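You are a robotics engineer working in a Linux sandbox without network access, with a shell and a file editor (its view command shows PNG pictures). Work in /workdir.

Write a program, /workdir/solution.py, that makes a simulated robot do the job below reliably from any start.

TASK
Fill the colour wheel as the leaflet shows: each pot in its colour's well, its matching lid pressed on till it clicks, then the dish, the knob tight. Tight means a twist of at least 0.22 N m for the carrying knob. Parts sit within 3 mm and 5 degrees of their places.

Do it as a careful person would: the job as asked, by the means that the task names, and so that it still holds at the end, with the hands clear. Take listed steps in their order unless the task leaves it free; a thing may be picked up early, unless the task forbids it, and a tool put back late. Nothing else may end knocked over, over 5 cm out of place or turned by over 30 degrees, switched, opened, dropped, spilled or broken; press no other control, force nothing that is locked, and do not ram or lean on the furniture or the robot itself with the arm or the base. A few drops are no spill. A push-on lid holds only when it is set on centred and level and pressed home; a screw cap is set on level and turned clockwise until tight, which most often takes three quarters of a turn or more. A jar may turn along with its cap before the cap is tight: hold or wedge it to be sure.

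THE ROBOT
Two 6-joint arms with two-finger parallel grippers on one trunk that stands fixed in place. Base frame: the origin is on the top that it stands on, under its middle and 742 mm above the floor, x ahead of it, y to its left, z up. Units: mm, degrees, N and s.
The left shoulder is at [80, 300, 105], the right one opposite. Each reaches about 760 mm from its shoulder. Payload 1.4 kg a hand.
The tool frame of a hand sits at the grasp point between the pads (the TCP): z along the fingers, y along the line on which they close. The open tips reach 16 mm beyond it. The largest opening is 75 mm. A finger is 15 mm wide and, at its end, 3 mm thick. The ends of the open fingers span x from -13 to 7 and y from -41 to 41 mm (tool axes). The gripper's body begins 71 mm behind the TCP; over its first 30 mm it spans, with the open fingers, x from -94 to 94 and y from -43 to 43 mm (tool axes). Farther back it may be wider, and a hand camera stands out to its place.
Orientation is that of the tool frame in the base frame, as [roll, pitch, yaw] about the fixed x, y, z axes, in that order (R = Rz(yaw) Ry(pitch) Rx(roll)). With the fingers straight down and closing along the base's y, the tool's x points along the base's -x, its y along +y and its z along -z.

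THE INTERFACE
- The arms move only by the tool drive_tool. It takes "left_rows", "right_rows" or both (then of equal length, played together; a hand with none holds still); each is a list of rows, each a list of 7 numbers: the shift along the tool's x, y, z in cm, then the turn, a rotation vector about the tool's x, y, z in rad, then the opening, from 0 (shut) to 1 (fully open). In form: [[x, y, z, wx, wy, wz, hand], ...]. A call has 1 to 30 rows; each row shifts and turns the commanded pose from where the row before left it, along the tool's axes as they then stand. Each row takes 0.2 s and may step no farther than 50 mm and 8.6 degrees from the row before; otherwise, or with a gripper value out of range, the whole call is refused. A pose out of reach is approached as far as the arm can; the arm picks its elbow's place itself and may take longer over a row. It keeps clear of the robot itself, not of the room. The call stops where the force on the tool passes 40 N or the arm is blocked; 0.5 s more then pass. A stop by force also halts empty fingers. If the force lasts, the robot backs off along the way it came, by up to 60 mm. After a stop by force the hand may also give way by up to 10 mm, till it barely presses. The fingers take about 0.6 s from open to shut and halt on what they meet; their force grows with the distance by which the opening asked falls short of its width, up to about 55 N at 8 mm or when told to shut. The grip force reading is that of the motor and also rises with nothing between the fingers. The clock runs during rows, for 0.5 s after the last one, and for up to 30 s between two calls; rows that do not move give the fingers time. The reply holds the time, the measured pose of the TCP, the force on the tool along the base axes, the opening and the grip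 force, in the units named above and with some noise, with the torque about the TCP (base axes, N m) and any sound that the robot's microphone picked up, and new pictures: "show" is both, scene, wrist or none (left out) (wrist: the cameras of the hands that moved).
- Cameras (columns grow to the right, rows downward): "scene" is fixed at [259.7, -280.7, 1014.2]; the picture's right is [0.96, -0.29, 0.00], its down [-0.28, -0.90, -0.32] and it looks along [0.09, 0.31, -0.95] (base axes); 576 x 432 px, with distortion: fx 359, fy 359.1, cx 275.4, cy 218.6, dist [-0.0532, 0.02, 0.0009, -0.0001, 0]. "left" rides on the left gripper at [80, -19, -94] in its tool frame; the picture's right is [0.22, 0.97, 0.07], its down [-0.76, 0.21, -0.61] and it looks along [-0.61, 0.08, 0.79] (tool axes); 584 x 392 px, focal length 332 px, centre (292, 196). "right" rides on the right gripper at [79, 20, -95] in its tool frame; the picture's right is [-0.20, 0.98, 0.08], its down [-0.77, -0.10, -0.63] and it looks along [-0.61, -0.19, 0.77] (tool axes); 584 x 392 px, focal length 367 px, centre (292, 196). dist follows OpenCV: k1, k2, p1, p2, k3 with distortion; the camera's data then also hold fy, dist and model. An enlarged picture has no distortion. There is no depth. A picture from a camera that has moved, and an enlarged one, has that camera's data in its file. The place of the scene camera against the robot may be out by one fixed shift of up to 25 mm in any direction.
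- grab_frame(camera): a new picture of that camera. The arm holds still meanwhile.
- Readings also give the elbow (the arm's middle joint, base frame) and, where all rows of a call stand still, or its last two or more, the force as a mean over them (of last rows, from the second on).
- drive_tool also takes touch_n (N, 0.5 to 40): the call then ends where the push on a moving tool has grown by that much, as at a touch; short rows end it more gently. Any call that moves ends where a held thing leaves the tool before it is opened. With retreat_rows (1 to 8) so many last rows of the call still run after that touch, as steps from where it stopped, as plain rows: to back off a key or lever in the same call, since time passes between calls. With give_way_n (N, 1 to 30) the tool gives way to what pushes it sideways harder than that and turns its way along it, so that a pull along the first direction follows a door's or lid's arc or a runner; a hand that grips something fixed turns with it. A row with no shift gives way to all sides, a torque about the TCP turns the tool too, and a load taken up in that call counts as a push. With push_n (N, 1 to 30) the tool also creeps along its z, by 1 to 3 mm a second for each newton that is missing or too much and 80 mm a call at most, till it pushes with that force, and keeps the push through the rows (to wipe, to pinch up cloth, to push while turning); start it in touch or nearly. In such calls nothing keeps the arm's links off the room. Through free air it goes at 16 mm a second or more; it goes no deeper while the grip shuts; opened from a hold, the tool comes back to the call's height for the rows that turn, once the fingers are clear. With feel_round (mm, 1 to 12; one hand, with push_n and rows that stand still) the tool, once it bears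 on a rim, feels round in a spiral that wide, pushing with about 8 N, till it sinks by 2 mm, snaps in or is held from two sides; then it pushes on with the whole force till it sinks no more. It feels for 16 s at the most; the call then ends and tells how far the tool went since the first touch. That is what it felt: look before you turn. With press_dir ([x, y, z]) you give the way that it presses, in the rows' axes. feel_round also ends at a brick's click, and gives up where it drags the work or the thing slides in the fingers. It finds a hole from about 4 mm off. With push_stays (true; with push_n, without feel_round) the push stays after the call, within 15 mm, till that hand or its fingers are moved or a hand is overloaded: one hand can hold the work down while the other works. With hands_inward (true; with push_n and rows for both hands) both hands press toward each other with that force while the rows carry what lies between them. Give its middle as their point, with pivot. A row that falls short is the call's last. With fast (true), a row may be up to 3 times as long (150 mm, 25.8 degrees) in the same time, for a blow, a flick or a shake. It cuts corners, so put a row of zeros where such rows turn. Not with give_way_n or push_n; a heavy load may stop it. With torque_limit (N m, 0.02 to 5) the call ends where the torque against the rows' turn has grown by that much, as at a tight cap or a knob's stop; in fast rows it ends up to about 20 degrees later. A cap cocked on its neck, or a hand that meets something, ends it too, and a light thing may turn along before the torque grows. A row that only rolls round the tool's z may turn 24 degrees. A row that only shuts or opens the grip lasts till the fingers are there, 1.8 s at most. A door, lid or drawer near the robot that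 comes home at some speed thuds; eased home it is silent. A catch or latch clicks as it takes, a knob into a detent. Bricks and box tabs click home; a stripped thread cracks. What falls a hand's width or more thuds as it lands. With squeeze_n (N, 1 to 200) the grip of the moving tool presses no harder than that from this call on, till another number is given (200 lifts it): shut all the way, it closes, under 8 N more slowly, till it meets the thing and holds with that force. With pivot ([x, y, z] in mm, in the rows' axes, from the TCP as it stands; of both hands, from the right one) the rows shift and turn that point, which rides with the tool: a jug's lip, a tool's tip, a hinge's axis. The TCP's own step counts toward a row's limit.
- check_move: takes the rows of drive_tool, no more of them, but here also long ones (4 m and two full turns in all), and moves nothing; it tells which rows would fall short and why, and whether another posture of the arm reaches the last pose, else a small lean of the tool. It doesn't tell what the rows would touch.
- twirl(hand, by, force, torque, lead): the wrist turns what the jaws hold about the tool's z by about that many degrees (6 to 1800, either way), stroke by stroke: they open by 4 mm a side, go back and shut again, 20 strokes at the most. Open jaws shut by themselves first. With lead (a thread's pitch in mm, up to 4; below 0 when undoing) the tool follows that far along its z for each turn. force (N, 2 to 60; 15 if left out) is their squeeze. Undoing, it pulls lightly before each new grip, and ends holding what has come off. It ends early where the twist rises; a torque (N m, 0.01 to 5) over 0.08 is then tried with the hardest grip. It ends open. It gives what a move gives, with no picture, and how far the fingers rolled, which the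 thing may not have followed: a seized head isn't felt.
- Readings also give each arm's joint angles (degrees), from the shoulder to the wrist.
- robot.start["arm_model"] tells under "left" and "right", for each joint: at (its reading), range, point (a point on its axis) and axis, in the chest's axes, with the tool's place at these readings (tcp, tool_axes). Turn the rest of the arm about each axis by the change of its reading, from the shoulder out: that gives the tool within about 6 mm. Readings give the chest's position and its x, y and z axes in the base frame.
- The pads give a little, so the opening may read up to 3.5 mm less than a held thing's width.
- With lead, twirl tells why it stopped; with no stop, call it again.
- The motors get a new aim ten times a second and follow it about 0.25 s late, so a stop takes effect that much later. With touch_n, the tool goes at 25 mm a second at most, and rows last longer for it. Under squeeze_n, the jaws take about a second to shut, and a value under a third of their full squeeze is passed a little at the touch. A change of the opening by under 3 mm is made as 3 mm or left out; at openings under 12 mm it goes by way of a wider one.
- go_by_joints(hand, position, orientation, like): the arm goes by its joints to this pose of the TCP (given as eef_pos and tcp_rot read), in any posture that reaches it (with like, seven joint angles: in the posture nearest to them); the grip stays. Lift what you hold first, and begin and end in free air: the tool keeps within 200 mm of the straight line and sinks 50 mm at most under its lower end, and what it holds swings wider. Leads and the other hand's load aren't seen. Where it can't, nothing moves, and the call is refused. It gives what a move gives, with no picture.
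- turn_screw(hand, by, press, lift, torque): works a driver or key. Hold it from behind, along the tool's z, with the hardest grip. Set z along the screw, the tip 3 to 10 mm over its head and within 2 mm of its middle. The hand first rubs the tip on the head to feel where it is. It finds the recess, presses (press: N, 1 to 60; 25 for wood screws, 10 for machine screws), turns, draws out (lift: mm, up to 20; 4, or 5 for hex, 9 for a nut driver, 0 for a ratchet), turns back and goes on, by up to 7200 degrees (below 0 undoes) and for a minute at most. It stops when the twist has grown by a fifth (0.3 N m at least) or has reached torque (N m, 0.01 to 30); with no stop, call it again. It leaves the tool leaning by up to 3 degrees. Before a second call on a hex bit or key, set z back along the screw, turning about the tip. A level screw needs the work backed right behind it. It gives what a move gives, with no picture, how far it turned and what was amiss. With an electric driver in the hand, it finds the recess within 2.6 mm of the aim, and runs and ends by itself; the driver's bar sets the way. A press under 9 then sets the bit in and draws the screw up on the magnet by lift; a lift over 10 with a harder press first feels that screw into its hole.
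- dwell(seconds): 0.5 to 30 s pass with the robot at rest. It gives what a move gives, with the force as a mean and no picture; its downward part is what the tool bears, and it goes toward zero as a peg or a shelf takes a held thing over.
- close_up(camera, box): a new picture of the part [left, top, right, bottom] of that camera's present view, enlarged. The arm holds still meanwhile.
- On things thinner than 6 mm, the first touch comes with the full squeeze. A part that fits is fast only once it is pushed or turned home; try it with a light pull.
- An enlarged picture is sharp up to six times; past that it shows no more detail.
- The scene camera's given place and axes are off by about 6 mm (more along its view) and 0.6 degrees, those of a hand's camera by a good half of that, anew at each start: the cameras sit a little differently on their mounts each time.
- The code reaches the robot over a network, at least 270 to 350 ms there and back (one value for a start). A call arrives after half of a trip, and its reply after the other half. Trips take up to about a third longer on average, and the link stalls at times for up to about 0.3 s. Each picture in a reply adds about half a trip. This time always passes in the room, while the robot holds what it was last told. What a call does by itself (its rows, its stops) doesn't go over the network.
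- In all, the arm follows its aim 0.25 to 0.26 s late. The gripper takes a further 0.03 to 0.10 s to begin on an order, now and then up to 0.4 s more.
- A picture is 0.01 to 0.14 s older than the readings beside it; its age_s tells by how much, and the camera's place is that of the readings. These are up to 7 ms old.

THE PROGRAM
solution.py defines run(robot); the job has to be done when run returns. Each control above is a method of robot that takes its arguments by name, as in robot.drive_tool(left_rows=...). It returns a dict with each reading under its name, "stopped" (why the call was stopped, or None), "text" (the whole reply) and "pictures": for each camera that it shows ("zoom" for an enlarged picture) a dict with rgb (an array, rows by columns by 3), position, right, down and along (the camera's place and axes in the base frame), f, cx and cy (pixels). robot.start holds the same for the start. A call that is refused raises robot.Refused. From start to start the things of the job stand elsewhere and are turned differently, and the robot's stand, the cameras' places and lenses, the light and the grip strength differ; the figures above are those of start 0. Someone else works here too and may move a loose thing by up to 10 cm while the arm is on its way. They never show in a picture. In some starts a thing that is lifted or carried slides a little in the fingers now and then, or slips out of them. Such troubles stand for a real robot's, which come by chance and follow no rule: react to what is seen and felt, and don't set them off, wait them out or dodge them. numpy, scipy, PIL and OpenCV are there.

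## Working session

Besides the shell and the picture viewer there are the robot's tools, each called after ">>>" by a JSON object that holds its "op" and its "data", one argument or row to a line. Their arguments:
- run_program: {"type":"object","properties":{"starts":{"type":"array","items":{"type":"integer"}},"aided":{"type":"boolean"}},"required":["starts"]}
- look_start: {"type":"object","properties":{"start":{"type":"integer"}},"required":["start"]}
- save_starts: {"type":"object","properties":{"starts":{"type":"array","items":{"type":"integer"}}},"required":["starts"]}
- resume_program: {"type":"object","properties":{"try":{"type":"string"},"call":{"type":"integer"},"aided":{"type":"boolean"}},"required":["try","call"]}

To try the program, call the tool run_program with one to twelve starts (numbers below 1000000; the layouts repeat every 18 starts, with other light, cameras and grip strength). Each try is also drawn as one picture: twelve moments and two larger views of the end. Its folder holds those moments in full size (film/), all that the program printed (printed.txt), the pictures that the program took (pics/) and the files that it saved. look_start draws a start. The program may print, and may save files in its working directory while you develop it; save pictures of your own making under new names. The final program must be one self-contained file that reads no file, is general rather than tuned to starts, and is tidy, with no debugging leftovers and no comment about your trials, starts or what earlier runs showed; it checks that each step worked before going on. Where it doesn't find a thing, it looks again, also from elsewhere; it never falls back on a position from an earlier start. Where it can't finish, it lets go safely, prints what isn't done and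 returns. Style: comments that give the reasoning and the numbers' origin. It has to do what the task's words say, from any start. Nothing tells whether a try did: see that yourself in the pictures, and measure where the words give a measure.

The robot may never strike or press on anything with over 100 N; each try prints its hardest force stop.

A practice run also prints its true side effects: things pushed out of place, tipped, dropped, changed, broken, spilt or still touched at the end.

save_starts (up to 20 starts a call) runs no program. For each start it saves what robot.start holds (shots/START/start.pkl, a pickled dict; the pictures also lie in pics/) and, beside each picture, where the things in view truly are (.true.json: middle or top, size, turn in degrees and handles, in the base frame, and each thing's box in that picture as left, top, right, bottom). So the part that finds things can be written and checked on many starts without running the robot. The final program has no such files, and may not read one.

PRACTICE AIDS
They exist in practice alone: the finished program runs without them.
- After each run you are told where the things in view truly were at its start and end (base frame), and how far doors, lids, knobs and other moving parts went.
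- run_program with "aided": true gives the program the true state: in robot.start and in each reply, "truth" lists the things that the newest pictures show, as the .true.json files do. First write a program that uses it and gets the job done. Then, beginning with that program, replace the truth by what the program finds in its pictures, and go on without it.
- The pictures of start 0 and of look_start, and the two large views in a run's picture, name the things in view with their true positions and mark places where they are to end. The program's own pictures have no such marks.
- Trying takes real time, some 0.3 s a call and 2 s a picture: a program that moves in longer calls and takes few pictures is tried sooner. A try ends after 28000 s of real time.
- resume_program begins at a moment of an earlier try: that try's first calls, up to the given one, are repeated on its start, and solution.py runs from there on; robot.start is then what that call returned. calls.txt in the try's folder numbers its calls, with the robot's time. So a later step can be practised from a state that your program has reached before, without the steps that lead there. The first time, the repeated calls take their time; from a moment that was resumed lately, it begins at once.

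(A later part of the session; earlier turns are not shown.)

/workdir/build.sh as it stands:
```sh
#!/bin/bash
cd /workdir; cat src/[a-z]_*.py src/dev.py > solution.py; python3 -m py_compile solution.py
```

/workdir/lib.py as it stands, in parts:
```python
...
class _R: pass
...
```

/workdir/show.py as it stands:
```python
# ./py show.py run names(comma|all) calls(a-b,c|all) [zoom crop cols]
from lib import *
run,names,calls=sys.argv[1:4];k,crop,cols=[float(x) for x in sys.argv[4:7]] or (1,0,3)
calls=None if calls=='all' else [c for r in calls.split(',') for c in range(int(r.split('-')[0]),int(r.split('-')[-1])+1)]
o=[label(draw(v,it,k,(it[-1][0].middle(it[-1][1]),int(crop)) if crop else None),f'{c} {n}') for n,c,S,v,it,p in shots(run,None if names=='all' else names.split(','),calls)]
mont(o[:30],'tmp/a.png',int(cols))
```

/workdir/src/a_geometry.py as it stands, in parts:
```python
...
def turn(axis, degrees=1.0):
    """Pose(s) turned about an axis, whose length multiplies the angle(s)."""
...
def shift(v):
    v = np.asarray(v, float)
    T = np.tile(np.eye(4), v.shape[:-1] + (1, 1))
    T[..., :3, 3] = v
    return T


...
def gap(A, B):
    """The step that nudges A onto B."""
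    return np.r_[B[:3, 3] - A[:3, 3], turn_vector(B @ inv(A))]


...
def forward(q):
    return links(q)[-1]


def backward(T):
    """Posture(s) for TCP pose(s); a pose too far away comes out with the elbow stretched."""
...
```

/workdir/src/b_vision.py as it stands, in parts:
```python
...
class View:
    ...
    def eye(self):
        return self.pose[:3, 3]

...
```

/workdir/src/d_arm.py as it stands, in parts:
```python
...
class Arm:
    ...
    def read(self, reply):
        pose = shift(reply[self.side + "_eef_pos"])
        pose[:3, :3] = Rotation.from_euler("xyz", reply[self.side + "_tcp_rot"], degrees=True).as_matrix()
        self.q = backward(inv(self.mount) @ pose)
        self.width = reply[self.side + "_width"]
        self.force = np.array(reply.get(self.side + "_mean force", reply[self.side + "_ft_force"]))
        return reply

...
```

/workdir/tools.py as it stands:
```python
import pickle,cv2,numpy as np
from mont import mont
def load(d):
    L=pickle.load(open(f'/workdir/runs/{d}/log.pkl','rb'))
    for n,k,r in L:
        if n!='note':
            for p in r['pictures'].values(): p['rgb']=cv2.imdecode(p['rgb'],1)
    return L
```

```bash
cd /workdir; head -150 runs/016_start0/notes.txt | cut -c1-300
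```

```text
[31 98s] fingers left [-1.8 -1. 2.9] 71 72
[66 222s] fingers right [ 4.9 -0.9 -5.2] 71 72
[67 228s] calibrated 0.79 scale 150.48 26 18
[67 228s] mat 187.0 0.36
[67 228s] mat 380.0 0.37
[67 228s] wall 418.0 [418. 428.] [3.2 3.6]
[67 228s]   plan red pot  cost 8.31 direct 8.31 stops 1
[69 261s]    see red pot 0.87 [-0.5 0.4 0.1] at [-94.2 331.5 0.3] tilt 0.79
[69 261s]    see knob 0.61 [-6.3 1.2 -0.1] at [-30.3 246.4 1.5] tilt 0.19
[69 261s]   plan red pot  cost 7.71 direct 7.71 stops 1
[69 261s]  take red pot left [ 28. -22. 144. 19. -1. 2.] pitch 34.0 lean 0.0
[71 266s]    down [-0.7 -1.6 1.6 -0.2 -0. -0.5]
[75 272s]    shut 39.2 39.93 [-0.3 -0.4 -0.4 0. -0.1 -0.5]
[77 275s]    hold [-0.3 -0.5 0.1 -0.1 -0.1 0.1] 74 123
[77 275s]   plan red pot held cost 6.83 direct 6.83 stops 1
[77 275s]  put red pot final [-19. 30. 85. 27. -2. 3.]
[79 282s]    hold [ 0.1 0. -0.2 -0. 0.1 0. ] 79 123
[79 282s]    wheel [-1.6 -1.2 -1. -0.1 -0.4 -0.2] 0.89
[79 282s]   miss 5 [ -3.3 -2.4 -24.6] [-0.4 -0.6 -0. ]
[81 285s]    hold [ 0.3 0.1 -0.3 -0.2 0.9 0.1] 84 121
[81 285s]    wheel [-0.2 0.2 0.7 -0.2 -0.2 -0.1] 0.85
[81 285s]   miss 5 [ 2.3 -1.3 4.9] [-1.2 -1.4 -0. ]
[83 288s]    hold [ 0.3 -0. -0.3 0. 0. -0. ] 80 121
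[83 288s]    wheel [ 0.2 0.5 0.5 -0. 0. 0.1] 0.86
[83 288s]   miss 5 [0.2 0. 1.2] [-0.2 0.2 -0. ]
[84 290s]     > stopped in row 7 (left hand): the force on the tool changed by as much as was asked; the commanded pose now lies on the row's line, as far along as the tool got
[84 290s]   lowered [ 0.2 -0.2 10.5 -0.2 -0.4 -0. ] [-3.2 0.5 1.3]
[85 297s]     > the left tool went since the first touch: [-1.4, 0.2, -10.7] | stopped in row 5 (left hand): it sank and bears again, or is held from two sides; the commanded pose is now the measured one
[89 304s]    wheel [ 0.7 -0.3 -0.3 0.1 0. 0. ] 0.87
[89 304s]   check red pot [-1.2 0.2 1.3 -0.1 -0.3 0. ] 0.61
[89 304s]   plan orange pot  cost 11.64 direct 11.64 stops 1
[92 316s]    see blue lid 0.75 [-3.3 -0.1 0.8] at [ 116.4 -176.3 0.2] tilt 0.55
[92 316s]   plan orange pot  cost 11.03 direct 11.03 stops 1
[92 316s]  take orange pot right [21. 39. 82. 16. 28. 27.] pitch 50.0 lean 0.0
[94 320s]    down [-1. 0.7 5.6 0.1 -0.3 0.4]
[96 324s]    shut 39.2 39.93 [ 0.4 0.8 -0.4 0.1 -0.1 0.3]
[98 327s]    hold [ 0.4 0.6 0.4 0.2 -3.2 -0.3] 61 88
[98 327s]   plan orange pot held cost 6.37 direct 6.37 stops 1
[98 327s]  put orange pot final [38. 42. 73. 17. 2. 2.]
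[100 331s]    hold [-0.1 -0.1 0.1 -0. -0.2 0. ] 59 89
[100 331s]    wheel [ 1.5 -0.8 -0. 0.5 0.2 -0.2] 0.84
[100 331s]   miss 5 [ 0.2 0.8 -27.2] [0.7 0.6 0. ]
[102 334s]    hold [ 0.2 0.2 -0.2 -0.2 0.3 0.3] 53 89
[102 334s]    wheel [ 0.3 -0.5 0.1 0. -0.1 -0.1] 0.86
[102 334s]   miss 5 [2.1 1.7 3.6] [ 0.7 -1.1 -0. ]
[104 337s]    hold [-0.1 -0.1 0.1 0.1 -0.2 -0.1] 61 89
[104 337s]    wheel [-0.3 0.1 1.3 0.1 -0.1 0.2] 0.87
[104 337s]   miss 5 [-2. 0.4 2.4] [ 0.1 -0. 0. ]
[106 340s]    hold [-0. 0. -0.2 0. -0.2 -0. ] 55 89
[106 340s]    wheel [-0.9 1.2 0.6 -0. -0.1 0.1] 0.87
[106 340s]   miss 5 [-1.6 0.6 2.8] [0. 0.2 0. ]
[108 343s]    hold [-0. -0. 0.2 -0.2 0.4 0.2] 47 89
[108 343s]    wheel [-0.5 1.1 0. 0. -0. 0. ] 0.87
[108 343s]   miss 5 [-0.7 0.8 1.4] [-0.1 -0.3 -0. ]
[110 346s]    hold [-0.8 -0. -1.2 0.7 -3.7 -0.7] 61 88
[110 346s]    wheel [-0.1 0.4 -0. -0. 0.1 0. ] 0.86
[110 346s]   miss 5 [ 1.8 2.1 -1.7] [-1.2 3.6 0. ]
[112 348s]    hold [-0.3 0.3 -1.2 0.9 -2.4 -0.8] 50 110
[112 348s]    wheel [-0.2 -0.5 -1.8 -0. 0.2 0.1] 0.86
[112 348s]   miss 5 [-2.5 -1.2 -9.6] [-0.3 3.9 0. ]
[114 351s]    hold [ 1.4 -0.3 2.1 -1. 5.9 1.1] 50 88
[114 351s]    wheel [ 1.2 -2.1 -0.1 -0. -0. -0.3] 0.86
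[115 353s]     > stopped in row 4 (right hand): the force on the tool changed by as much as was asked; the commanded pose now lies on the row's line, as far along as the tool got
[115 353s]   lowered [ 2.1 6.5 17.1 0.4 -0.7 0.2] [-5.2 -4.2 -2.1]
[116 371s]     > the right tool went since the first touch: [0.5, 1.2, -3.0]
[121 378s]    wheel [ 0.5 0.8 1.3 -0. -0.1 0. ] 0.74
[121 378s]   check orange pot [ 3.1 2.4 -1.5 1.5 2.5 0. ] 0.14
[121 378s]   plan yellow pot  cost 7.75 direct 7.75 stops 1
[124 391s]    see yellow pot 0.74 [-2.2 -0.3 0.5] at [151.2 280.5 -0.8] tilt 0.49
[124 391s]   plan yellow pot  cost 6.75 direct 6.75 stops 1
[124 391s]  take yellow pot left [14. 38. 74. 39. -2. 0.] pitch 26.0 lean 0.0
[126 396s]    down [-0.2 -0.8 2.7 -0.2 -0.1 0.1]
[131 404s]    shut 39.2 39.93 [ 1.5 -1.5 1. -0.3 -0.7 0.5]
[133 407s]    hold [-0.5 -1.5 -0.9 -0. -0.5 0. ] 79 128
[133 407s]   plan yellow pot held cost 6.21 direct 6.21 stops 1
[133 407s]  put yellow pot final [-33. 34. 75. 40. 1. 7.]
[135 414s]    hold [ 0.1 0. -0.2 -0. 0. 0. ] 79 128
[135 414s]    wheel [-1.1 1.4 -1.9 -0.7 0.2 0.4] 0.73
[135 414s]   miss 5 [ -0.4 2.1 -24.8] [-0.9 -0.1 -0. ]
[137 417s]    hold [ 0.4 -0.3 -0.4 0.2 0.2 -0.1] 91 128
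[137 417s]    wheel [ 0.3 0.9 1.1 -0. -0. 0. ] 0.72
[137 417s]   miss 5 [-1.8 -0. 2.6] [-0.4 -0.2 -0. ]
[139 420s]    hold [-0.1 0.1 0. -0.1 -0.1 0. ] 88 128
[139 420s]    wheel [-0.6 -1.5 -0. 0. -0.2 -0.2] 0.72
[139 420s]   miss 5 [-1.4 -0.4 -0. ] [-0.3 -0. -0. ]
[141 423s]    hold [ 0. -0. 0. 0. 0. -0.] 87 128
[141 423s]    wheel [-0.7 -0.5 0.2 0.1 0.1 -0.1] 0.73
[141 423s]   miss 5 [-0.9 -0.9 -0.3] [-0.2 -0.1 -0. ]
[143 426s]    hold [ 0. -0. -0. 0. 0. -0.] 89 128
[143 426s]    wheel [-0.1 -0.2 -0.1 0. 0. 0. ] 0.74
[143 426s]   miss 5 [ 0.8 -1.6 0.6] [-0.2 -0.1 -0. ]
[145 428s]    hold [-0.1 0.1 0.1 -0.1 -0.1 0. ] 82 128
[145 428s]    wheel [ 0.3 0.1 -0.3 -0.1 0. 0. ] 0.75
[145 428s]   miss 5 [ 0.1 2. -2.9] [ 0.1 0.4 -0. ]
[147 431s]    hold [ 0.2 -0.1 -0.2 0.1 0.1 -0. ] 90 128
[147 431s]    wheel [0.3 1.2 0.3 0.1 0.2 0.1] 0.73
[147 431s]   miss 5 [ 2.7 -0.4 1.6] [-0.3 0. -0. ]
[149 434s]    hold [-0.2 0.3 0.3 -0.1 0. 0.1] 81 128
[149 434s]    wheel [ 0.3 0.3 -1.2 0. -0.1 0.2] 0.73
[150 436s]     > stopped in row 6 (left hand): the force on the tool changed by as much as was asked; the commanded pose now lies on the row's line, as far along as the tool got
[150 436s]   lowered [ 0.4 -1.7 11.8 0.5 0.4 0. ] [-3.1 1.9 -2.2]
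[151 439s]     > the left tool went since the first touch: [-0.4, 0.3, -9.2] | stopped in row 5 (left hand): it sank and bears again, or is held from two sides; the commanded pose is now the measured one
[155 446s]    wheel [ 0. -0.5 0.5 -0.1 -0.1 -0.1] 0.68
[155 446s]   check yellow pot [-0.7 -0.2 1. -0.1 -0.3 -0. ] 0.66
[155 446s]   plan red lid  cost 14.29 direct 17.41 stops 11
[158 458s]    see red lid 0.81 [-0.2 -0.1 -0.2] at [-113.5 -310.5 -1.2] tilt 0.19
[158 458s]    see purple lid 0.79 [-1.9 0. 0.3] at [ -96.4 -214.4 -1.7] tilt 1.14
[158 458s]   plan red lid  cost 13.5 direct 17.89 stops 11
[158 458s]  take red lid right [15. 22. 99. 48. 0. 6.] pitch 10.0 lean 0.0
[160 464s]    down [ 0.3 -0.6 0.8 -0.2 0.3 0.1]
[161 466s]    shut 41.4 42.74 [ 0.4 0.2 0. -0. 0.4 0.2]
[163 469s]    hold [-0.2 0. 0.9 -0.7 -1.7 0.1] 46 56
[163 469s]   plan red lid held cost 11.41 direct inf stops 11
[163 469s]  put red lid [-140.6 -133.6 0. ] [42. 30. 87. 54. -1. -1.]
[166 477s]     > stopped in row 7 (right hand): the force on the tool changed by as much as was asked; the commanded pose now lies on the row's line, as far along as the tool got
[169 483s]   plan red lid  cost 6.63 direct 6.63 stops 1
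[172 496s]    see red lid 0.82 [ 0.5 1.5 -0.9] at [-140.3 -131.5 -2. ] tilt 1.26
[172 496s]    see orange lid 0.8 [-0.9 1.6 -0.5] at [ -51.6 -145.3 -0.6] tilt 2.09
[172 496s]    see yellow lid 0.82 [-1. -1. -0.7] at [-180.9 -211.9 -2.3] tilt 1.65
[172 496s]    see purple lid 0.76 [ 0.9 -1.4 0.3] at [ -95.5 -215.8 -1.4] tilt 0.5
[172 496s]   plan red lid  cost 6.81 direct 6.81 stops 1
[172 496s]  take red lid left [-50. 18. 110. 13. -0. 5.] pitch 34.0 lean 0.0
[174 501s]    down [ 0.2 -0.5 4. -0.2 -0.2 0. ]
[176 504s]    shut 41.4 42.74 [-0.5 -1.6 -1. -0. -0.1 -0. ]
[178 508s]    hold [ 0.8 -1.3 -2. -0.3 -0.2 0.2] 47 56
[178 508s]   plan red lid held cost 3.06 direct 3.06 stops 1
[178 508s]  put red lid final [-19. 30. 82. 30. -1. 4.]
[180 513s]    hold [-0.6 0.1 0.9 0.2 0.1 -0.1] 48 56
[180 513s]    wheel [ 1.1 1. -0.8 0.2 0.1 0. ] 0.69
[180 513s]    base [-1.4 0.2 1.5 -0.1 0. -0. ] 0.68
[180 513s]   miss 28 [ 0.3 -2.9 -3.6] [-0.2 0.2 -0. ]
[180 513s]   miss 4 [ 0.4 -3. -27.6] [-0.2 0.2 -0. ]
[182 516s]    hold [ 0.1 -0. 0.1 -0.2 -0.4 0.1] 49 56
[182 516s]    wheel [-1.8 -1.8 -0.4 0. -0.2 -0.2] 0.77
[182 516s]   miss 4 [-0.5 -2.8 1.2] [-0.7 -0.3 -0. ]
[184 519s]    hold [-0. 0. -0. 0.1 0.1 -0. ] 50 56
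[184 519s]    wheel [-0.2 -0.3 0.3 -0.1 -0.1 -0.1] 0.77
[184 519s]   miss 4 [-0.7 -1.5 2.1] [-0.6 -0.4 -0. ]
[186 522s]    hold [ 0.1 -0. -0.2 0.1 0.1 -0. ] 50 56
[186 522s]    wheel [ 0.2 -0.2 0.4 0. 0. 0.1] 0.78
[186 522s]   miss 4 [ 0.2 -0.5 2. ] [-0.6 -0.5 -0. ]
[187 524s]     > stopped in row 5 (left hand): the force on the tool changed by as much as was asked; the commanded pose now lies on the row's line, as far along as the tool got
[187 524s]   lowered [ 1.2 -0.8 1.1 -0.5 -0.8 -0.1] [-2.8 1. 2.1]
[188 528s]     > heard: snap
[188 528s]   pressed [ 2. -1.5 -11. ] [-10. 4.5 23.1]
[193 536s]    wheel [ 0.4 0.4 0.5 -0.1 0. -0.1] 0.81
[193 536s]   check red lid [ 1.8 -1. 0.7 0. -0.6 0. ] 0.65
[193 536s]   plan orange lid  cost 7.19 direct 7.19 stops 1
[195 542s]    see orange lid 0.81 [-0.6 -1.3 -0.7] at [ -52.2 -146.6 -1.3] tilt 1.97
[195 542s]    see teal lid 0.7 [-0.2 -1.2 -0.3] at [ 11.3 -163.3 -1.7] tilt 2.02
```

```bash
cd /workdir
tail -n +150 runs/016_start0/notes.txt | grep -v "hold\|wheel\| see " | cut -c1-200; echo; cat runs/016_start16/notes.txt | grep -v "hold\|wheel"| cut -c1-200 | head -32; ./py show.py 016_start16 hover,check all 1 0 2
```

```text
[195 542s]   plan orange lid  cost 7.43 direct 7.43 stops 1
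[195 542s]  take orange lid left [-49. 42. 71. 46. 30. 61.] pitch 34.0 lean 0.0
[197 547s]    down [ 2. -3.1 1.3 -0.2 -0.3 -0.2]
[202 555s]    shut 41.8 42.74 [-0.1 1.5 -0.6 -0.2 -0.7 -0.4]
[204 558s]   plan orange lid held cost 2.87 direct 2.87 stops 1
[204 558s]  put orange lid final [-27. 32. 80. 30. 3. 10.]
[206 563s]    base [-2.1 0.8 0.8 -0.1 -0. -0. ] 0.13
[206 563s]   miss 28 [ 1.6 2.1 -0.8] [ 0.1 -1. 0. ]
[206 563s]   miss 4 [ 1.8 2. -24.8] [ 0.1 -1. 0. ]
[208 566s]   miss 4 [-0.5 3.4 -3.9] [0.6 0. 0. ]
[210 569s]   miss 4 [-0.5 3.7 -3.4] [0.6 0.4 0. ]
[212 572s]   miss 4 [-0.6 3.5 -3.4] [1.2 0.2 0. ]
[214 575s]   miss 4 [-1. 3.2 -3.1] [1.7 0.5 0. ]
[216 578s]   miss 4 [-1.5 3. -3.3] [1.1 0.1 0. ]
[218 580s]   miss 4 [-1.5 3.1 -3.2] [ 0.7 -0.2 0. ]
[221 585s]     > stopped in row 3 (left hand): the force on the tool changed by as much as was asked; the commanded pose now lies on the row's line, as far along as the tool got
[221 585s]   lowered [ 1.9 -3.9 17.3 -0.4 -0.3 -0.1] [-4.5 0.6 1.2]
[222 589s]   pressed [ 32.5 -34.8 -22.2] [-2.7 0.1 13.5]
[227 597s]   check orange lid [-0.8 -2.5 -1.4 -3.1 -0.3 0. ] 0.11
[227 597s]   plan yellow lid  cost 6.69 direct 6.69 stops 1
[229 604s]   plan yellow lid  cost 5.83 direct 5.83 stops 1
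[229 604s]  take yellow lid left [-56. 37. 77. 38. -17. -28.] pitch 26.0 lean 0.0
[231 609s]    down [-1.2 -2.9 5.8 -0.7 -0.3 -0.3]
[233 613s]    shut 41.4 42.74 [ 0.6 -1.3 -0.4 -0.6 -0.2 -0. ]
[235 616s]   plan yellow lid held cost 3.07 direct 3.07 stops 1
[235 616s]  put yellow lid final [-32. 33. 75. 42. -3. -2.]
[237 622s]    base [-0.8 0. 1.2 0.1 -0.1 0. ] 0.65
[237 622s]   miss 28 [ 2.1 -3.7 -4.4] [-0.5 -0.4 -0. ]
[239 624s]    base [-1. 0.3 1.3 0.2 0. 0. ] 0.65
[239 624s]   miss 28 [ 0.2 -2. -4.4] [-0. 0.1 -0. ]
[239 624s]   miss 4 [ 0.3 -2. -28.4] [-0. 0.1 -0. ]
[241 628s]   miss 4 [-3.6 1.9 0.8] [0.7 0.1 0. ]
[243 631s]   miss 4 [-1. 0.3 5.9] [-0. -0.4 0. ]
[245 633s]   miss 4 [-0.2 0. -1.3] [0.8 0.6 0. ]
[246 636s]   lowered [ 0.7 -0. 0.6 0.1 -0.4 0.1] [ 0.8 -1. 1.9]
[247 640s]     > heard: snap
[247 640s]   pressed [ 1.7 -1.6 -11.8] [-6.1 4.7 23.3]
[248 641s]     > stops so far: 1, the hardest at 40 N | stopped in row 1 (left hand): the force on the tool passed its limit at 40 N (the readings are from after the stop); the commanded pose is now t
[249 643s]     > stops so far: 1, the hardest at 40 N
[250 645s]     > stops so far: 1, the hardest at 40 N
[251 646s]     > stops so far: 1, the hardest at 40 N
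[251 646s]   check yellow lid [ 2.2 -1.7 0.1 -1.3 -2.4 -0. ] 0.56
[251 646s] cpu 53.87

[30 92s] fingers left [-7.1 0.1 4. ] 72 72
[69 211s] fingers right [ 3.1 -1.7 -4.2] 71 72
[70 216s] calibrated 0.65 scale 148.74 26 17
[70 216s] mat 177.0 0.36
[70 216s] mat 381.0 0.26
[70 216s] wall 421.0 [421. 432.] [1. 1.8]
[70 216s]   plan red pot  cost 16.16 direct 16.16 stops 11
[72 250s]    see red pot 0.75 [3.8 1.5 3.4] at [160.3 -74.2 4.8] tilt 1.29
[72 250s]   plan red pot  cost 15.07 direct 15.07 stops 1
[72 250s]  take red pot right [23. 49. 65. 12. 17. 13.] pitch 50.0 lean 0.0
[74 255s]    down [ 1.2 0.2 3.5 0. -0.1 0.1]
[79 262s]    shut 38.5 39.47 [ 0.1 -0.2 -1.1 0.1 -0.3 0. ]
[81 266s]   plan red pot held cost 12.83 direct 12.83 stops 1
[81 266s]  put red pot final [30. 49. 61. 27. 34. 32.]
[83 270s]   miss 5 [ 1.6 3.9 -23.4] [ 1.5 -0.8 0. ]
[85 272s]   miss 5 [ 0.3 -1.5 5. ] [ 1.1 -1.1 0. ]
[87 275s]   miss 5 [ 0.1 -3. 1.9] [-0.6 0.4 -0. ]
[89 278s]   miss 5 [-1. -1.3 0.2] [-0.9 0.5 -0. ]
[91 280s]   miss 5 [ 0.7 -0.5 -1.3] [-0.3 0.4 -0. ]
[92 283s]   lowered [-1.9 0.6 0.1 0. -0.2 0.1] [3.8 1.6 0.6]
[96 289s]   check red pot [-0.3 0.4 1. 1. -0.7 0. ] 0.59
[98 297s]   off by [ 1. 2.9 -5.8 3.2 -1.5 -0.6]
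[141 424s] Traceback (most recent call last):
  File "solution.py", line 1420, in run
    try: _job(LOG)
         ~~~~^^^^^
  File "solution.py", line 1382, in run
    carry(scene, take(scene, thing))
                 ~~~~^^^^^^^^^^^^^^
  File "solution.py", line 1222, in take
    search(scene, thing)
    ~~~~~~^^^^^^^^^^^^^^
```

View /workdir/tmp/a.png

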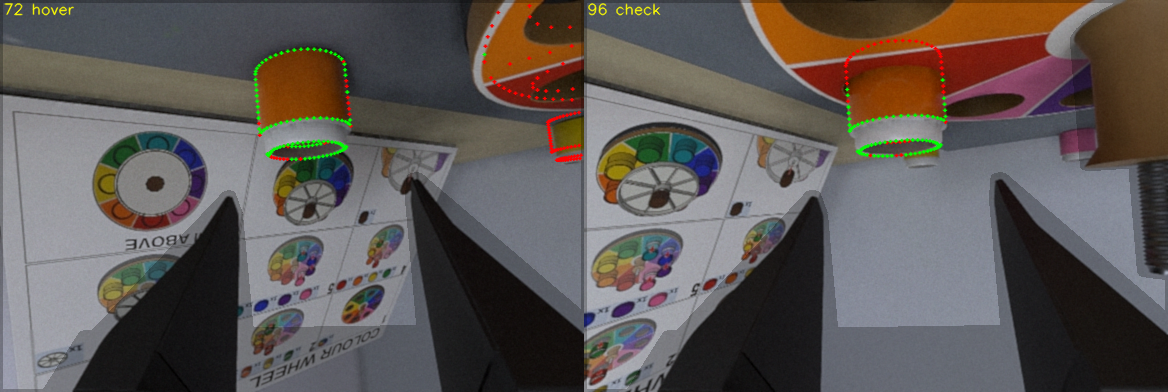

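```bash
cd /workdir && cat > tmp/s15.py <<'E'
from lib import *
def series(run,side):
    L=load(run);rb=_R();rb.start=L[0][2];a=Arm(rb,side);C=forward(a.q);out=[];valid=True
    for n,k,r in L[1:]:
        if n=='drive_tool' and side+'_rows' in k:
            a.read(r);cs=[]
            for row in k[side+'_rows']: row=np.array(row);C=C@shift(row[:3]*10)@turn(np.degrees(row[3:6]));cs.append(backward(C))
            if r['stopped'] or 'push_n' in k: C=forward(a.q);valid=False
            out.append((r['call'],len(k[side+'_rows']),backward(C),a.q,valid,np.array(cs),r,k))
    return out
from lib import _R
if __name__=='__main__':
    o=series(sys.argv[1],sys.argv[2]);lo,hi=map(int,sys.argv[3:5])
    for p,x in zip(o,o[1:]):
        if lo<=x[0]<=hi: print(x[0],x[1],int(x[4]),'dc',(x[2]-p[2])[:4],'dq',(x[3]-p[3])[:4],'e',(x[2]-x[3]),x[6][sys.argv[2]+'_ft_force'])
E
./py tmp/s15.py 016_start0 left 68 83;./py tmp/s15.py 016_start0 left 134 149; ./py tmp/s15.py 016_start16 right 72 91
```

```text
68 25 1 dc [ 25.79 -13.59  86.49 -51.79] dq [ 26.27 -13.96  87.29 -52.14] e [ 0.38  0.19 -0.25  0.36 -0.67  0.03] [-0.8, -0.3, 0.5]
69 1 1 dc [ 0. -0.  0.  0.] dq [ 0.04  0.1   0.01 -0.02] e [ 0.34  0.09 -0.26  0.38 -0.57  0.14] [-1.9, -1.5, -1.0]
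70 3 1 dc [ 1.37 -0.9   2.85 -2.32] dq [ 1.49 -0.84  2.68 -1.56] e [ 0.22  0.02 -0.09 -0.39 -0.64 -0.97] [1.2, 0.9, 0.2]
71 6 1 dc [-0.06  2.12  5.35 -7.99] dq [-0.13  1.75  5.37 -7.67] e [ 0.29  0.39 -0.1  -0.71 -0.23 -0.77] [-0.3, 0.5, 1.8]
72 3 1 dc [ 0.25  0.77 -0.36  0.01] dq [ 0.28  0.64  0.08 -0.91] e [ 0.26  0.53 -0.54  0.21 -0.18 -0.69] [-1.0, -1.6, 2.4]
73 3 1 dc [ 0.03 -0.43  0.32 -0.  ] dq [ 0.13  0.01 -0.08  0.07] e [ 0.15  0.08 -0.14  0.14 -0.1  -0.59] [2.1, 0.0, 0.0]
74 3 1 dc [-0.06 -0.39  0.31  0.  ] dq [ 0.06 -0.29  0.24  0.06] e [ 0.03 -0.01 -0.08  0.08 -0.16 -0.54] [2.0, 0.7, 0.8]
75 2 1 dc [-0. -0. -0.  0.] dq [-0.31 -0.15  0.2  -0.05] e [ 0.34  0.13 -0.28  0.14 -0.26 -0.55] [1.2, 2.3, -0.3]
76 5 1 dc [-0.07 -2.87 -8.17 11.47] dq [-0.05 -2.91 -7.85 10.45] e [ 0.32  0.17 -0.6   1.16 -0.23 -0.6 ] [0.1, 0.0, -1.1]
77 1 1 dc [ 0.  0.  0. -0.] dq [-0.06 -0.1  -0.13  0.64] e [ 0.38  0.27 -0.47  0.52 -0.35 -0.66] [0.7, 0.0, -2.4]
78 19 1 dc [-47.01  53.18 -58.41   6.28] dq [-46.6   53.81 -59.6    6.9 ] e [-0.03 -0.36  0.72 -0.1  -0.49 -0.45] [-3.9, 1.9, -2.4]
79 1 1 dc [ 0.  0. -0.  0.] dq [-0.   -0.02  0.03 -0.01] e [-0.03 -0.34  0.69 -0.09 -0.5  -0.45] [-4.2, 2.1, -1.5]
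80 5 1 dc [-0.49 -0.51  6.92 -7.59] dq [-0.45 -0.33  7.05 -6.72] e [-0.07 -0.52  0.56 -0.96 -0.28  0.  ] [2.0, -0.5, 0.3]
81 1 1 dc [ 0. -0.  0.  0.] dq [-0.01 -0.03  0.07 -0.14] e [-0.06 -0.49  0.49 -0.82 -0.29  0.  ] [2.1, -0.8, 0.0]
82 2 1 dc [ 0.16 -1.36  1.52 -2.26] dq [ 0.07 -1.34  1.93 -2.5 ] e [ 0.03 -0.51  0.08 -0.59 -0.64  0.06] [5.0, -1.3, -0.3]
83 1 1 dc [-0. -0.  0.  0.] dq [ 0.01  0.04 -0.08  0.04] e [ 0.02 -0.55  0.16 -0.63 -0.64  0.07] [4.4, -2.7, 1.1]
134 20 0 dc [-47.61  -3.12   2.37   1.86] dq [-47.29  -2.77   0.53   2.89] e [ 0.45 -0.54  1.47  0.1   0.38  0.02] [-3.2, 1.3, -0.6]
135 1 0 dc [-0. -0.  0.  0.] dq [ 0.02  0.17 -0.04 -0.04] e [ 0.44 -0.71  1.51  0.14  0.4   0.02] [-3.9, 3.9, -2.6]
136 5 0 dc [ 0.41 -1.33  7.86 -7.94] dq [ 0.47 -0.55  7.   -6.77] e [ 0.38 -1.5   2.37 -1.03 -0.14 -0.11] [4.2, -3.5, 0.0]
137 1 0 dc [ 0. -0.  0. -0.] dq [-0.01 -0.01  0.02 -0.11] e [ 0.39 -1.49  2.35 -0.92 -0.16 -0.11] [4.9, -1.9, 0.2]
138 3 0 dc [-0.14 -0.53  0.29  0.01] dq [-0.23 -0.44  0.18 -0.04] e [ 0.48 -1.57  2.46 -0.87 -0.21 -0.11] [3.7, -1.3, 0.2]
139 1 0 dc [-0. -0. -0.  0.] dq [0. 0. 0. 0.] e [ 0.48 -1.57  2.46 -0.87 -0.21 -0.11] [3.2, -2.1, -0.4]
140 3 0 dc [-0.15 -0.11  0.15  0.  ] dq [-0.12 -0.13  0.07  0.15] e [ 0.45 -1.56  2.54 -1.01 -0.2  -0.13] [4.2, -2.3, 0.7]
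141 1 0 dc [-0.  0. -0.  0.] dq [0. 0. 0. 0.] e [ 0.45 -1.56  2.54 -1.01 -0.2  -0.13] [4.4, -3.4, 0.1]
142 3 0 dc [-0.14  0.03  0.   -0.  ] dq [-0.08 -0.35  0.76 -0.41] e [ 0.39 -1.18  1.78 -0.61 -0.19 -0.11] [4.1, -3.4, -0.7]
143 1 0 dc [ 0.  0. -0.  0.] dq [-0.02 -0.03  0.09 -0.06] e [ 0.41 -1.15  1.7  -0.55 -0.2  -0.13] [4.4, -1.9, -0.5]
144 3 0 dc [-0.06  0.18 -0.37 -0.01] dq [-0.2  -0.02 -0.52 -0.07] e [ 0.54 -0.95  1.85 -0.49 -0.18 -0.08] [-1.5, 1.2, -0.8]
145 1 0 dc [0. 0. 0. 0.] dq [-0.01  0.05 -0.12  0.07] e [ 0.56 -1.    1.97 -0.56 -0.19 -0.09] [-1.1, 1.6, -2.2]
146 3 0 dc [ 0.16  0.15  0.27 -0.  ] dq [ 0.14 -0.08  0.93 -0.15] e [ 0.58 -0.77  1.31 -0.41 -0.17 -0.11] [4.8, -3.1, 0.9]
147 1 0 dc [0. 0. 0. 0.] dq [ 0.01  0.02 -0.03  0.01] e [ 0.57 -0.79  1.34 -0.43 -0.17 -0.1 ] [4.6, -3.0, 0.7]
148 3 0 dc [ 0.18  0.14 -0.48 -0.  ] dq [ 0.09  0.19 -1.32 -0.08] e [ 0.66 -0.84  2.18 -0.34 -0.18 -0.11] [-4.5, 2.6, -2.0]
149 1 0 dc [ 0.  0. -0.  0.] dq [-0.01  0.01 -0.02  0.01] e [ 0.67 -0.85  2.2  -0.35 -0.19 -0.12] [-4.2, 3.2, -2.4]
72 1 1 dc [-0.  0. -0.  0.] dq [-0.02  0.05 -0.13  0.09] e [ 0.    0.26  0.02 -0.66  0.55  0.39] [-5.0, -1.8, -0.8]
73 3 1 dc [-0.2   0.2   2.65 -3.96] dq [-0.17  0.12  2.91 -3.77] e [-0.02  0.34 -0.23 -0.86  0.47  0.27] [2.0, 0.2, 0.3]
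74 6 1 dc [ 0.02  1.17  3.96 -5.51] dq [-0.03  1.3   3.21 -4.93] e [ 0.03  0.22  0.52 -1.44  0.37  0.2 ] [0.1, 1.5, 1.1]
75 3 1 dc [0.02 0.15 0.19 0.01] dq [ 0.08 -0.02  1.18 -1.16] e [-0.03  0.39 -0.47 -0.27  0.35  0.18] [2.2, 1.9, 1.4]
76 3 1 dc [-0.06 -0.19  0.08 -0.  ] dq [-0.1  -0.01 -0.12 -0.19] e [ 0.01  0.2  -0.27 -0.08  0.32  0.17] [-3.7, -2.4, -0.1]
77 3 1 dc [ 0.03 -0.24  0.32  0.  ] dq [ 0.03 -0.09 -0.14 -0.1 ] e [0.01 0.05 0.19 0.02 0.39 0.23] [-3.0, -1.0, 0.4]
78 3 1 dc [ 0.02 -0.2   0.53 -0.  ] dq [ 0.02 -0.05  0.82 -0.01] e [ 0.01 -0.09 -0.1   0.03  0.4   0.23] [-2.5, -1.3, -1.0]
79 2 1 dc [-0. -0.  0. -0.] dq [-0.01 -0.11 -0.05 -0.18] e [ 0.02  0.02 -0.05  0.21  0.45  0.22] [1.1, 0.5, 2.6]
80 6 1 dc [-0.04 -1.45 -7.13  8.94] dq [-0.   -0.8  -7.84  9.2 ] e [-0.02 -0.64  0.66 -0.05  0.38  0.13] [-2.3, -0.4, -2.7]
81 1 1 dc [ 0. -0.  0. -0.] dq [ 0.05 -0.06  0.17  0.19] e [-0.07 -0.58  0.49 -0.24  0.45  0.17] [-1.4, -0.3, -2.9]
82 9 1 dc [ 6.03 -0.12 -5.42 15.57] dq [ 6.02 -1.15 -4.38 14.66] e [-0.06  0.46 -0.55  0.66  1.14  0.88] [-5.8, -2.4, -2.4]
83 1 1 dc [-0.  0. -0.  0.] dq [ 0.02  0.01 -0.12  0.24] e [-0.07  0.45 -0.44  0.42  1.14  0.75] [1.0, 0.3, -0.1]
84 4 1 dc [ 0.04 -0.88  8.1  -9.74] dq [-0.09 -0.12  7.23 -7.91] e [ 0.06 -0.32  0.43 -1.41  0.48 -0.07] [4.0, 1.5, 0.8]
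85 1 1 dc [ 0. -0. -0.  0.] dq [ 0.    0.06 -0.13  0.05] e [ 0.06 -0.39  0.56 -1.46  0.49 -0.11] [2.4, 0.1, -0.5]
86 2 1 dc [-0.4  -1.89  3.01 -2.87] dq [-0.24 -1.66  2.96 -2.73] e [-0.09 -0.62  0.6  -1.6   0.86 -0.1 ] [5.2, 3.9, 0.0]
87 1 1 dc [-0. -0.  0. -0.] dq [-0.04  0.02  0.07 -0.25] e [-0.06 -0.64  0.53 -1.35  0.67 -0.12] [6.4, 3.3, 0.4]
88 3 1 dc [-0.26 -0.43  0.41 -0.01] dq [-0.33 -0.2   0.06 -0.03] e [ 0.01 -0.87  0.88 -1.33  0.48 -0.15] [2.8, 1.3, -1.5]
89 1 1 dc [ 0.  0. -0.  0.] dq [0. 0. 0. 0.] e [ 0.01 -0.87  0.88 -1.33  0.48 -0.15] [3.7, 2.4, -0.8]
90 3 1 dc [-0.07 -0.26  0.37  0.  ] dq [ 0.02 -0.64  0.89 -0.24] e [-0.08 -0.48  0.37 -1.09  0.49 -0.08] [6.1, 3.2, -0.6]
91 1 1 dc [-0.  0. -0.  0.] dq [0. 0. 0. 0.] e [-0.08 -0.48  0.37 -1.09  0.49 -0.08] [5.2, 2.7, -0.4]
```

```bash
cd /workdir && cat > tmp/s16.py <<'E'
from lib import *
sys.path.append('tmp');from s15 import series
def jac(q):
    T=forward(q);return np.array([gap(T,forward(q+.01*e))*100 for e in np.eye(6)]).T   # mm,deg per deg
def tau(x,side):
    J=jac(x[3]);r=x[6];F=np.array(r.get(side+'_mean force',r[side+'_ft_force']));return -(np.degrees(J[:3].T@F)/1000+J[3:].T@np.array(r[side+'_torque']))
if __name__=='__main__':
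  for run,side in(('016_start0','left'),('016_start16','right')):
    o=[x for x in series(run,side) if x[4]];E=np.array([x[2]-x[3] for x in o]);T=np.array([tau(x,side) for x in o])
    print('corr',[round(np.corrcoef(E[:,j],T[:,j])[0,1],2) for j in range(6)],'kp',[round(np.degrees(1/np.polyfit(T[:,j],E[:,j],1)[0])) for j in range(6)],T.std(0),T.mean(0))
    KP=np.array([80,80,80,10,10,10])
    for x,t in list(zip(o,T))[-24:]: print(x[0],x[1],t,gap(forward(x[2]),forward(x[3]+np.degrees(t/KP))).round(1),gap(forward(x[2]),forward(x[3])).round(1))
E
./py tmp/s16.py
```

```text
corr [np.float64(0.02), np.float64(0.05), np.float64(0.19), np.float64(-0.39), np.float64(0.31), np.float64(0.19)] kp [2979, 1416, 619, -200, 35, 37] [0.2  0.38 0.82 0.57 0.09 0.08] [-0.06 -0.04  0.01  0.   -0.02 -0.01]
25 1 [-0.08  0.12  0.66  0.37 -0.04 -0.01] [-11.1  -1.6  -0.4   0.3   2.9   0.5] [-0.8 -0.  -0.3  0.7  0.3  0.7]
26 29 [ 0.12  0.42  1.    0.6   0.07 -0.07] [-13.8  -2.9 -17.2  -0.3   5.1  -0.8] [-1.  -2.5 -1.  -0.   0.5 -0.9]
27 1 [ 0.13  0.36  1.02  0.68  0.08 -0.11] [-15.2  -2.8 -17.9  -0.1   5.5  -0.9] [-0.7 -2.4 -0.7  0.   0.4 -0.8]
28 13 [ 0.27 -0.3  -1.17 -0.93  0.02  0.14] [14.1  2.  18.2 -0.2 -5.6  1.9] [-3.1  0.3 -2.2  0.3  0.5  1.1]
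29 1 [ 0.15 -0.51 -1.33 -1.   -0.04  0.12] [14.2  0.2 21.7 -0.5 -6.3  1.4] [-3.2  0.1 -2.   0.2  0.5  1. ]
30 14 [ 0.07  0.15  0.54  0.3   0.2  -0.06] [-7.2 -1.  -2.4  0.2  1.7  0.4] [ 1.5 -2.3  0.5 -0.4 -0.7  0.4]
31 1 [ 0.03  0.12  0.73  0.47  0.18 -0.07] [-12.   -2.4  -2.8  -0.1   2.8   0.1] [ 1.1 -2.1  0.4 -0.3 -0.7  0.2]
32 15 [-0.22  0.22  0.56  0.57 -0.1   0.01] [ -7.7  -5.9 -10.9  -1.    3.4  -0.5] [ 0.4 -3.5  2.1 -0.6 -0.4  0.1]
68 25 [-0.02  0.12 -0.04 -0.13 -0.04  0.04] [ 3.2  0.7  1.3  0.7 -0.8  0. ] [ 0.2  0.2  0.   0.6 -0.   0. ]
69 1 [-0.02 -0.33 -0.97 -0.6  -0.05  0.06] [14.8  6.2 12.5  2.1 -4.1 -0. ] [ 0.2  0.2 -0.5  0.6  0.1 -0.1]
70 3 [-0.13  0.03  0.41  0.28 -0.07 -0.03] [-7.7 -5.7 -6.2 -1.4  2.   0.4] [-1.6 -0.8 -1.2 -0.3  0.4  0.9]
71 6 [-0.15  0.42  0.59  0.16 -0.05  0.01] [-6.6 -6.5 -6.  -1.5  1.6  0.2] [-1.9 -2.5 -0.3 -0.5  0.3  0.5]
72 3 [ 0.26  0.51  0.34 -0.1   0.16 -0.06] [-2.   1.8 -2.6  0.6  0.2  0.9] [-0.8 -1.9 -0.5 -0.2 -0.3  0.4]
73 3 [ 0.23  0.09  0.55  0.39  0.14 -0.07] [-10.7  -2.8  -7.4  -0.7   2.6   0.7] [ 0.3 -0.9 -0.2 -0.2 -0.2  0.4]
74 3 [ 0.03  0.29  0.89  0.52  0.03 -0.06] [-13.7  -6.5 -10.9  -1.7   3.5   0.3] [-0.1 -0.1 -0.4 -0.2 -0.1  0.5]
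75 2 [-0.03  0.1   0.37  0.23  0.01  0.01] [-5.9 -4.4 -5.4 -0.9  1.4  0.3] [-0.2 -1.5 -0.9 -0.1 -0.   0.3]
76 5 [ 0.01 -0.24 -0.34 -0.07 -0.03  0.02] [ 4.6  0.4  2.4  0.4 -1.5  0.3] [ 2.1 -0.4 -0.8  0.2 -0.7  0.3]
77 1 [ 0.   -0.58 -0.72 -0.13 -0.02 -0.02] [ 5.2  0.9  6.   0.8 -1.9  0.2] [ 0.5 -1.2 -0.8  0.  -0.3  0.4]
78 19 [-0.28 -1.14 -1.82 -1.18 -0.12  0.02] [ 28.9 -12.8  32.4  -3.5  -8.4   0.1] [ 2.9  0.4  1.3  0.  -0.3  0.7]
79 1 [-0.24 -0.88 -1.77 -1.25 -0.07 -0.01] [ 30.5 -12.1  31.4  -3.2  -8.7   0.2] [ 2.8  0.4  1.3  0.  -0.3  0.7]
80 5 [-0.12  0.13  0.57  0.41 -0.05  0.  ] [-11.7   3.9 -10.5   1.3   3.6  -0. ] [-0.8  1.8 -2.8  0.5  0.8  0.2]
81 1 [-0.03  0.29  0.84  0.59  0.01 -0.01] [-15.6   6.9 -14.4   1.9   4.6   0.2] [-0.6  1.7 -2.7  0.5  0.7  0.2]
82 2 [-0.26 -0.07  1.17  1.03 -0.1   0.01] [-27.3   8.  -20.8   2.6   7.2  -0.2] [-1.3  2.2 -5.2  0.8  0.8  0.3]
83 1 [-0.12  0.07  1.12  0.93 -0.07 -0.  ] [-24.3   8.4 -20.4   2.6   6.7  -0. ] [-1.1  2.2 -5.1  0.8  0.8  0.3]
corr [np.float64(0.25), np.float64(-0.01), np.float64(0.27), np.float64(-0.01), np.float64(0.19), np.float64(0.49)] kp [495, -16372, 454, -5234, 91, 20] [0.34 0.53 0.95 0.72 0.15 0.12] [-0.04 -0.2  -0.18 -0.11  0.02 -0.03]
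92 9 [ 0.55  0.44  1.09  0.77  0.22 -0.1 ] [-23.5  -4.4 -19.5  -2.6   6.3   0.8] [-2.5 -1.4 -2.6 -0.8  0.5 -0.2]
93 2 [-0.14 -0.1  -0.47 -0.37 -0.09  0.04] [ 8.   0.9  7.6  0.3 -2.4 -0.6] [-0.8 -1.  -0.4 -0.6  0.1 -0.3]
94 6 [ 0.26 -1.26 -0.72 -0.15  0.23 -0.07] [ 0.4  6.5 12.6  1.8 -1.9  0.8] [ 1.2  0.7 -3.4 -0.1 -0.7 -0.1]
95 2 [-0.16 -1.22 -0.83 -0.27  0.09 -0.01] [ 5.6  3.1 13.3  1.5 -2.8  0.1] [ 0.5  0.2 -3.9 -0.3 -0.4 -0.1]
96 1 [-0.24 -1.08 -0.66 -0.15  0.06 -0.08] [ 4.   1.4  9.6  1.1 -1.7 -0.3] [ 0.5  0.2 -3.9 -0.3 -0.4 -0.1]
98 25 [-0.46 -0.54 -0.58 -0.33 -0.29  0.02] [ 4.8 -4.8 13.5 -1.5 -3.1 -1.1] [ 2.7  1.6  3.5 -0.6 -0.4  0.6]
99 3 [-0.15  0.49  0.79  0.57 -0.1   0.05] [ -9.6  -2.6 -16.3  -1.    5.3  -0.6] [-2.4 -0.2 -1.9 -0.4  1.1 -0.2]
124 2 [-0.17  0.4   0.76  0.63 -0.07 -0.  ] [ -9.7  -1.7 -16.   -0.6   5.1  -0.5] [-1.3  0.1 -0.9 -0.4  0.7 -0.1]
126 25 [-0.14 -0.   -0.21 -0.24  0.01 -0.04] [ 2.7 -0.7  2.9 -0.9 -1.4  0.1] [-2.4  0.  -0.2 -0.9  0.1  0.4]
127 1 [-0.51 -0.45 -1.17 -0.87  0.08 -0.22] [16.4 -2.7 15.9 -0.2 -5.6 -1.1] [-1.9 -0.4 -0.6 -0.9  0.2  0.1]
128 10 [-0.21 -0.64 -1.2  -0.89  0.01 -0.19] [11.5  7.8 22.8  3.4 -4.5 -0.4] [-3.5  0.3 -0.6 -0.4  0.6  0.6]
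129 1 [-0.1  -0.56 -1.18 -0.94  0.01 -0.19] [12.   8.9 23.1  3.5 -4.7 -0.4] [-3.3  0.4 -0.4 -0.4  0.6  0.5]
130 30 [-0.55  0.11  0.74  0.64 -0.24 -0.01] [-14.7  -6.4  -4.1  -1.6   3.3  -2.2] [-0.   4.1 -0.6  0.9 -0.4 -1.3]
131 11 [-0.44  0.37  1.27  0.91 -0.01 -0.14] [-21.7  -5.   -9.7  -0.8   5.8  -1.7] [ 1.   2.4 -0.8  0.7 -0.2 -0.6]
132 1 [-0.54  0.26  1.04  0.77 -0.09 -0.12] [-17.9  -5.9  -7.5  -1.    4.7  -1.7] [ 1.   2.3 -0.8  0.7 -0.2 -0.6]
133 12 [-0.21 -0.1  -0.02  0.01 -0.05 -0.  ] [-3.1 -5.3 -0.  -0.5  0.3 -1. ] [-3.4 -3.1 -0.9 -0.2  0.5 -0.7]
134 1 [ 0.4  -0.53 -0.96 -0.7   0.11  0.16] [ 8.7  7.9 16.9  1.9 -4.   0.7] [-3.3 -2.9 -0.9 -0.3  0.5 -0.6]
135 24 [-0.12 -0.03 -0.04  0.03 -0.03 -0.02] [ 1.5 -1.8 -0.9 -0.6 -0.3  0.5] [ 1.8 -0.9 -1.1 -0.4 -0.5  0.7]
136 1 [-0.05 -0.23 -0.26  0.02  0.05 -0.05] [ 1.2 -0.1  0.7 -0.1 -0.4  0.3] [ 1.5 -0.9 -1.1 -0.4 -0.4  0.6]
137 28 [-0.17 -0.12 -1.22 -1.23 -0.02 -0.24] [23.1 -1.8 23.9 -0.2 -7.5 -0.3] [-3.3  1.6  0.  -0.2  0.5  1.1]
138 1 [-0.38 -0.59 -1.5  -1.27 -0.07 -0.27] [23.9 -3.8 29.3 -0.3 -8.2 -0.7] [-2.8  1.7  0.7 -0.2  0.4  1.1]
139 30 [-0.44  0.27  1.13  0.8  -0.11 -0.07] [-18.6  -4.4  -6.6  -0.5   4.8  -2.1] [ 1.7  3.1  0.7  1.2 -0.4 -1.2]
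140 14 [-0.19  0.37  1.05  0.57  0.12 -0.1 ] [-13.6  -1.7  -8.1   0.1   3.8  -0.9] [ 0.5  1.6  0.8  0.6 -0.4 -0.4]
141 1 [-0.1   0.2   0.58  0.37  0.   -0.01] [-7.8 -1.4 -3.7 -0.2  2.1 -0.4] [ 0.6  1.6  0.9  0.6 -0.4 -0.3]
```

```bash
cd /workdir && tail -n 28 exp/e5.py | cut -c1-220; head -c 2500 runs/012_start16/notes.txt
```

```text
        return r
    def go(s,q,n=25,**kw): return s.play(np.r_[np.linspace(s.aim,q,n+1)[1:],[q],[q]],**kw)
BAND=np.array([.07,.18,.15])
def run(robot):
    a=A(robot,'left');a.g=0;rng=np.random.default_rng(0)
    T=shift([440,0,60])@turn(Y,-25)@DOWN;a.go(backward(T),tag='go')
    for comp in(0,1):
      for i in range(5):
        goal=T[:3,3]+rng.normal(0,2,3);E=[]
        for it in range(4):
            e=goal-a.T[:3,3];J=np.array([(forward(a.q+d)-forward(a.q))[:3,3] for d in np.eye(6)[:3]*.1]).T*10;dq=np.linalg.solve(J,e)
            if i==0 and it==0: last=np.sign(a.aim-a.q)[:3]
            dq[abs(dq)<.02]=0;new=np.where(dq==0,last,np.sign(dq));d=dq+comp*.8*(new-last)*BAND;last=new
            a.play([a.aim+np.r_[d,0,0,0]]*2);E.append(goal-a.T[:3,3])
        note(comp,*E,(a.aim-a.q).round(2).tolist())
    for j in range(3):
        o=[]
        for d in [.1]*6+[-.1]*8+[.1]*2:
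            p=a.T[:3,3];a.play([a.aim+np.eye(6)[j]*d]);v=(forward(a.q+np.eye(6)[j])-forward(a.q))[:3,3];o.append((a.T[:3,3]-p)@v/(v@v))
        note('joint',j,np.round(o,2).tolist())
    low=lambda z:backward(shift([0,0,-z])@forward(a.aim))
    a.go(low(60),12,touch_n=5,tag='touch');a.go(a.aim,1,tag='still');a.aim=a.q
    a.go(low(-15),4,tag='up15');a.go(low(12),4,tag='down12')
    for i in range(7): a.go(low(5),3,tag='down5')
    a.go(low(-35),5,tag='up35')
    for f in (8,15,25):
        a.go(a.aim,15,tag=f'push{f}',push_n=f,press_dir=(-a.T[2,:3]).tolist());a.go(a.aim,1,tag='still')
    a.go(low(-40),5,tag='up40')
[1 6s] go [437.6  -0.6  59.5] cmd-read [ 2.4  0.6  0.5  0.5 -0.5  0. ] dq [-0.11, 0.07, -0.1, -0.47, 0.46, -0.09] F [2.04, -0.18, 1.19] [-0.04, 0.07, 0.0] None []
[5 11s] 0 [ 0.2 -0.2 -0.5] [-1.   0.1 -1.1] [ 0.8 -0.1  1.4] [-0.2  0.3  0.5] [-0.04, 0.11, -0.24, -0.22, 0.34, -0.12]
[9 16s] 0 [-0.5 -0.4 -0.5] [-0.1  0.1 -0.2] [-0.1  0.1 -0.2] [-0.1  0.1 -0.2] [-0.07, 0.12, -0.12, -0.22, 0.35, -0.1]
[13 20s] 0 [ 1.3  0.6 -0. ] [-1.6 -0.3 -0.2] [-0.5 -0.1  0.2] [-0.3  0.6  0.6] [0.04, -0.13, 0.12, -0.19, 0.36, -0.08]
[17 25s] 0 [ 0.9 -0.   1.4] [ 0.1 -0.1  0.4] [-0.2 -0.6 -0. ] [-0.6  0.1 -0.3] [-0.03, -0.36, 0.18, -0.22, 0.35, -0.12]
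[21 30s] 0 [1.2 0.1 0.3] [-1.5 -0.1 -2.7] [-0.7 -0.3 -0.2] [ 0.1 -0.1 -0.1] [-0.1, -0.1, 0.37, -0.32, 0.36, -0.08]
[25 35s] 1 [-0.7  0.2  0.9] [-0.8 -1.2  0.7] [1.7 1.3 1.1] [-1.7 -0.5 -1.7] [0.0, -0.15, 0.4, -0.25, 0.34, -0.12]
[29 40s] 1 [ 0.4  0.5 -0.1] [ 0.4 -0.8  0. ] [ 0.2 -0.2 -0.1] [ 0.2 -0.2 -0.1] [-0.18, 0.12, 0.04, -0.18, 0.26, -0.09]
[33 44s] 1 [-0.2  1.2  0.2] [-0.8 -0.  -0.6] [-0.1 -0.3  0.3] [0.3 0.5 0.9] [0.03, -0.41, 0.48, -0.2, 0.17, -0.06]
[37 49s] 1 [ 0.4  0.2 -0.1] [-2.1 -1.5 -1.1] [2.1 0.5 1.8] [ 1.6 -0.2  1.3] [-0.03, -0.12, -0.12, -0.24, 0.24, -0.13]
[41 54s] 1 [-2.3  0.2 -0.6] [ 2.  -0.8 -0.9] [ 0.4 -0.  -1. ] [-0.3  0.4 -0.6] [-0.14, 0.28, -0.12, -0.23, 0.16, -0.09]
[57 70s] joint 0 [0.0, 0.08, 0.13, 0.0, 0.09, 0.11, 0.01, -0.08, -0.11, -0.12, 0.0, -0.1, -0.13, -0.04, 0.09, 0.08]
[73 86s] joint 1 [0.0, 0.03, 0.27, 0.02, 0.1, 0.07, 0.0, -0.01, -0.03, 0.0, -0.16, -0.17, -0.02, 0.06, 0.13, 0.02]
[89 102s] joint 2 [0.23, 0.12, 0.04, 0.0, 0.5, 0.0, -0.07, 0.0, -0.46, -0.47, -0.21, 0.0, 0.19, -0.09, 0.02, 0.3]
[90 104s] touch [439.8  -2.   24.7] cmd-read [ -0.    0.2 -24.9   0.3   0.   -0. ] dq [-0.09, 1.97, 3.05, -4.98, 0.28, -0.05] F [-3.2, -0.4, -0.5] [0.02, -0.04, 0.02] stopped in row 10 (left hand): the force on the tool changed by as much as was asked; the commanded pose now lies on the row's line, as far along as the tool got ["stopped in row 10 (left hand): the force on the tool changed by as much as was asked; the commanded pose now lies on the row's line, as far along as the tool got"]
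[91 106s] still [439.8  -1.9  24.8] cmd-read [ -0.    0.1 -25.    0.3   0.   -0. ] dq [-0.1, 1.97, 3.06, -5.0, 0.28, -0.03] F [-4.33, 0.16, -0.5] [-0.01, -0.02, -0.01] None []
[92 108s] up15 [439.8  -2.5  35.7] cmd-read [ 0.   0.6  4.1 -0.  -0.4  0. ] dq [0.08, -0.57, -0.03, 0.2, -0.03, -0.08] F [0.26, 0.29, -1.85] [0.
```

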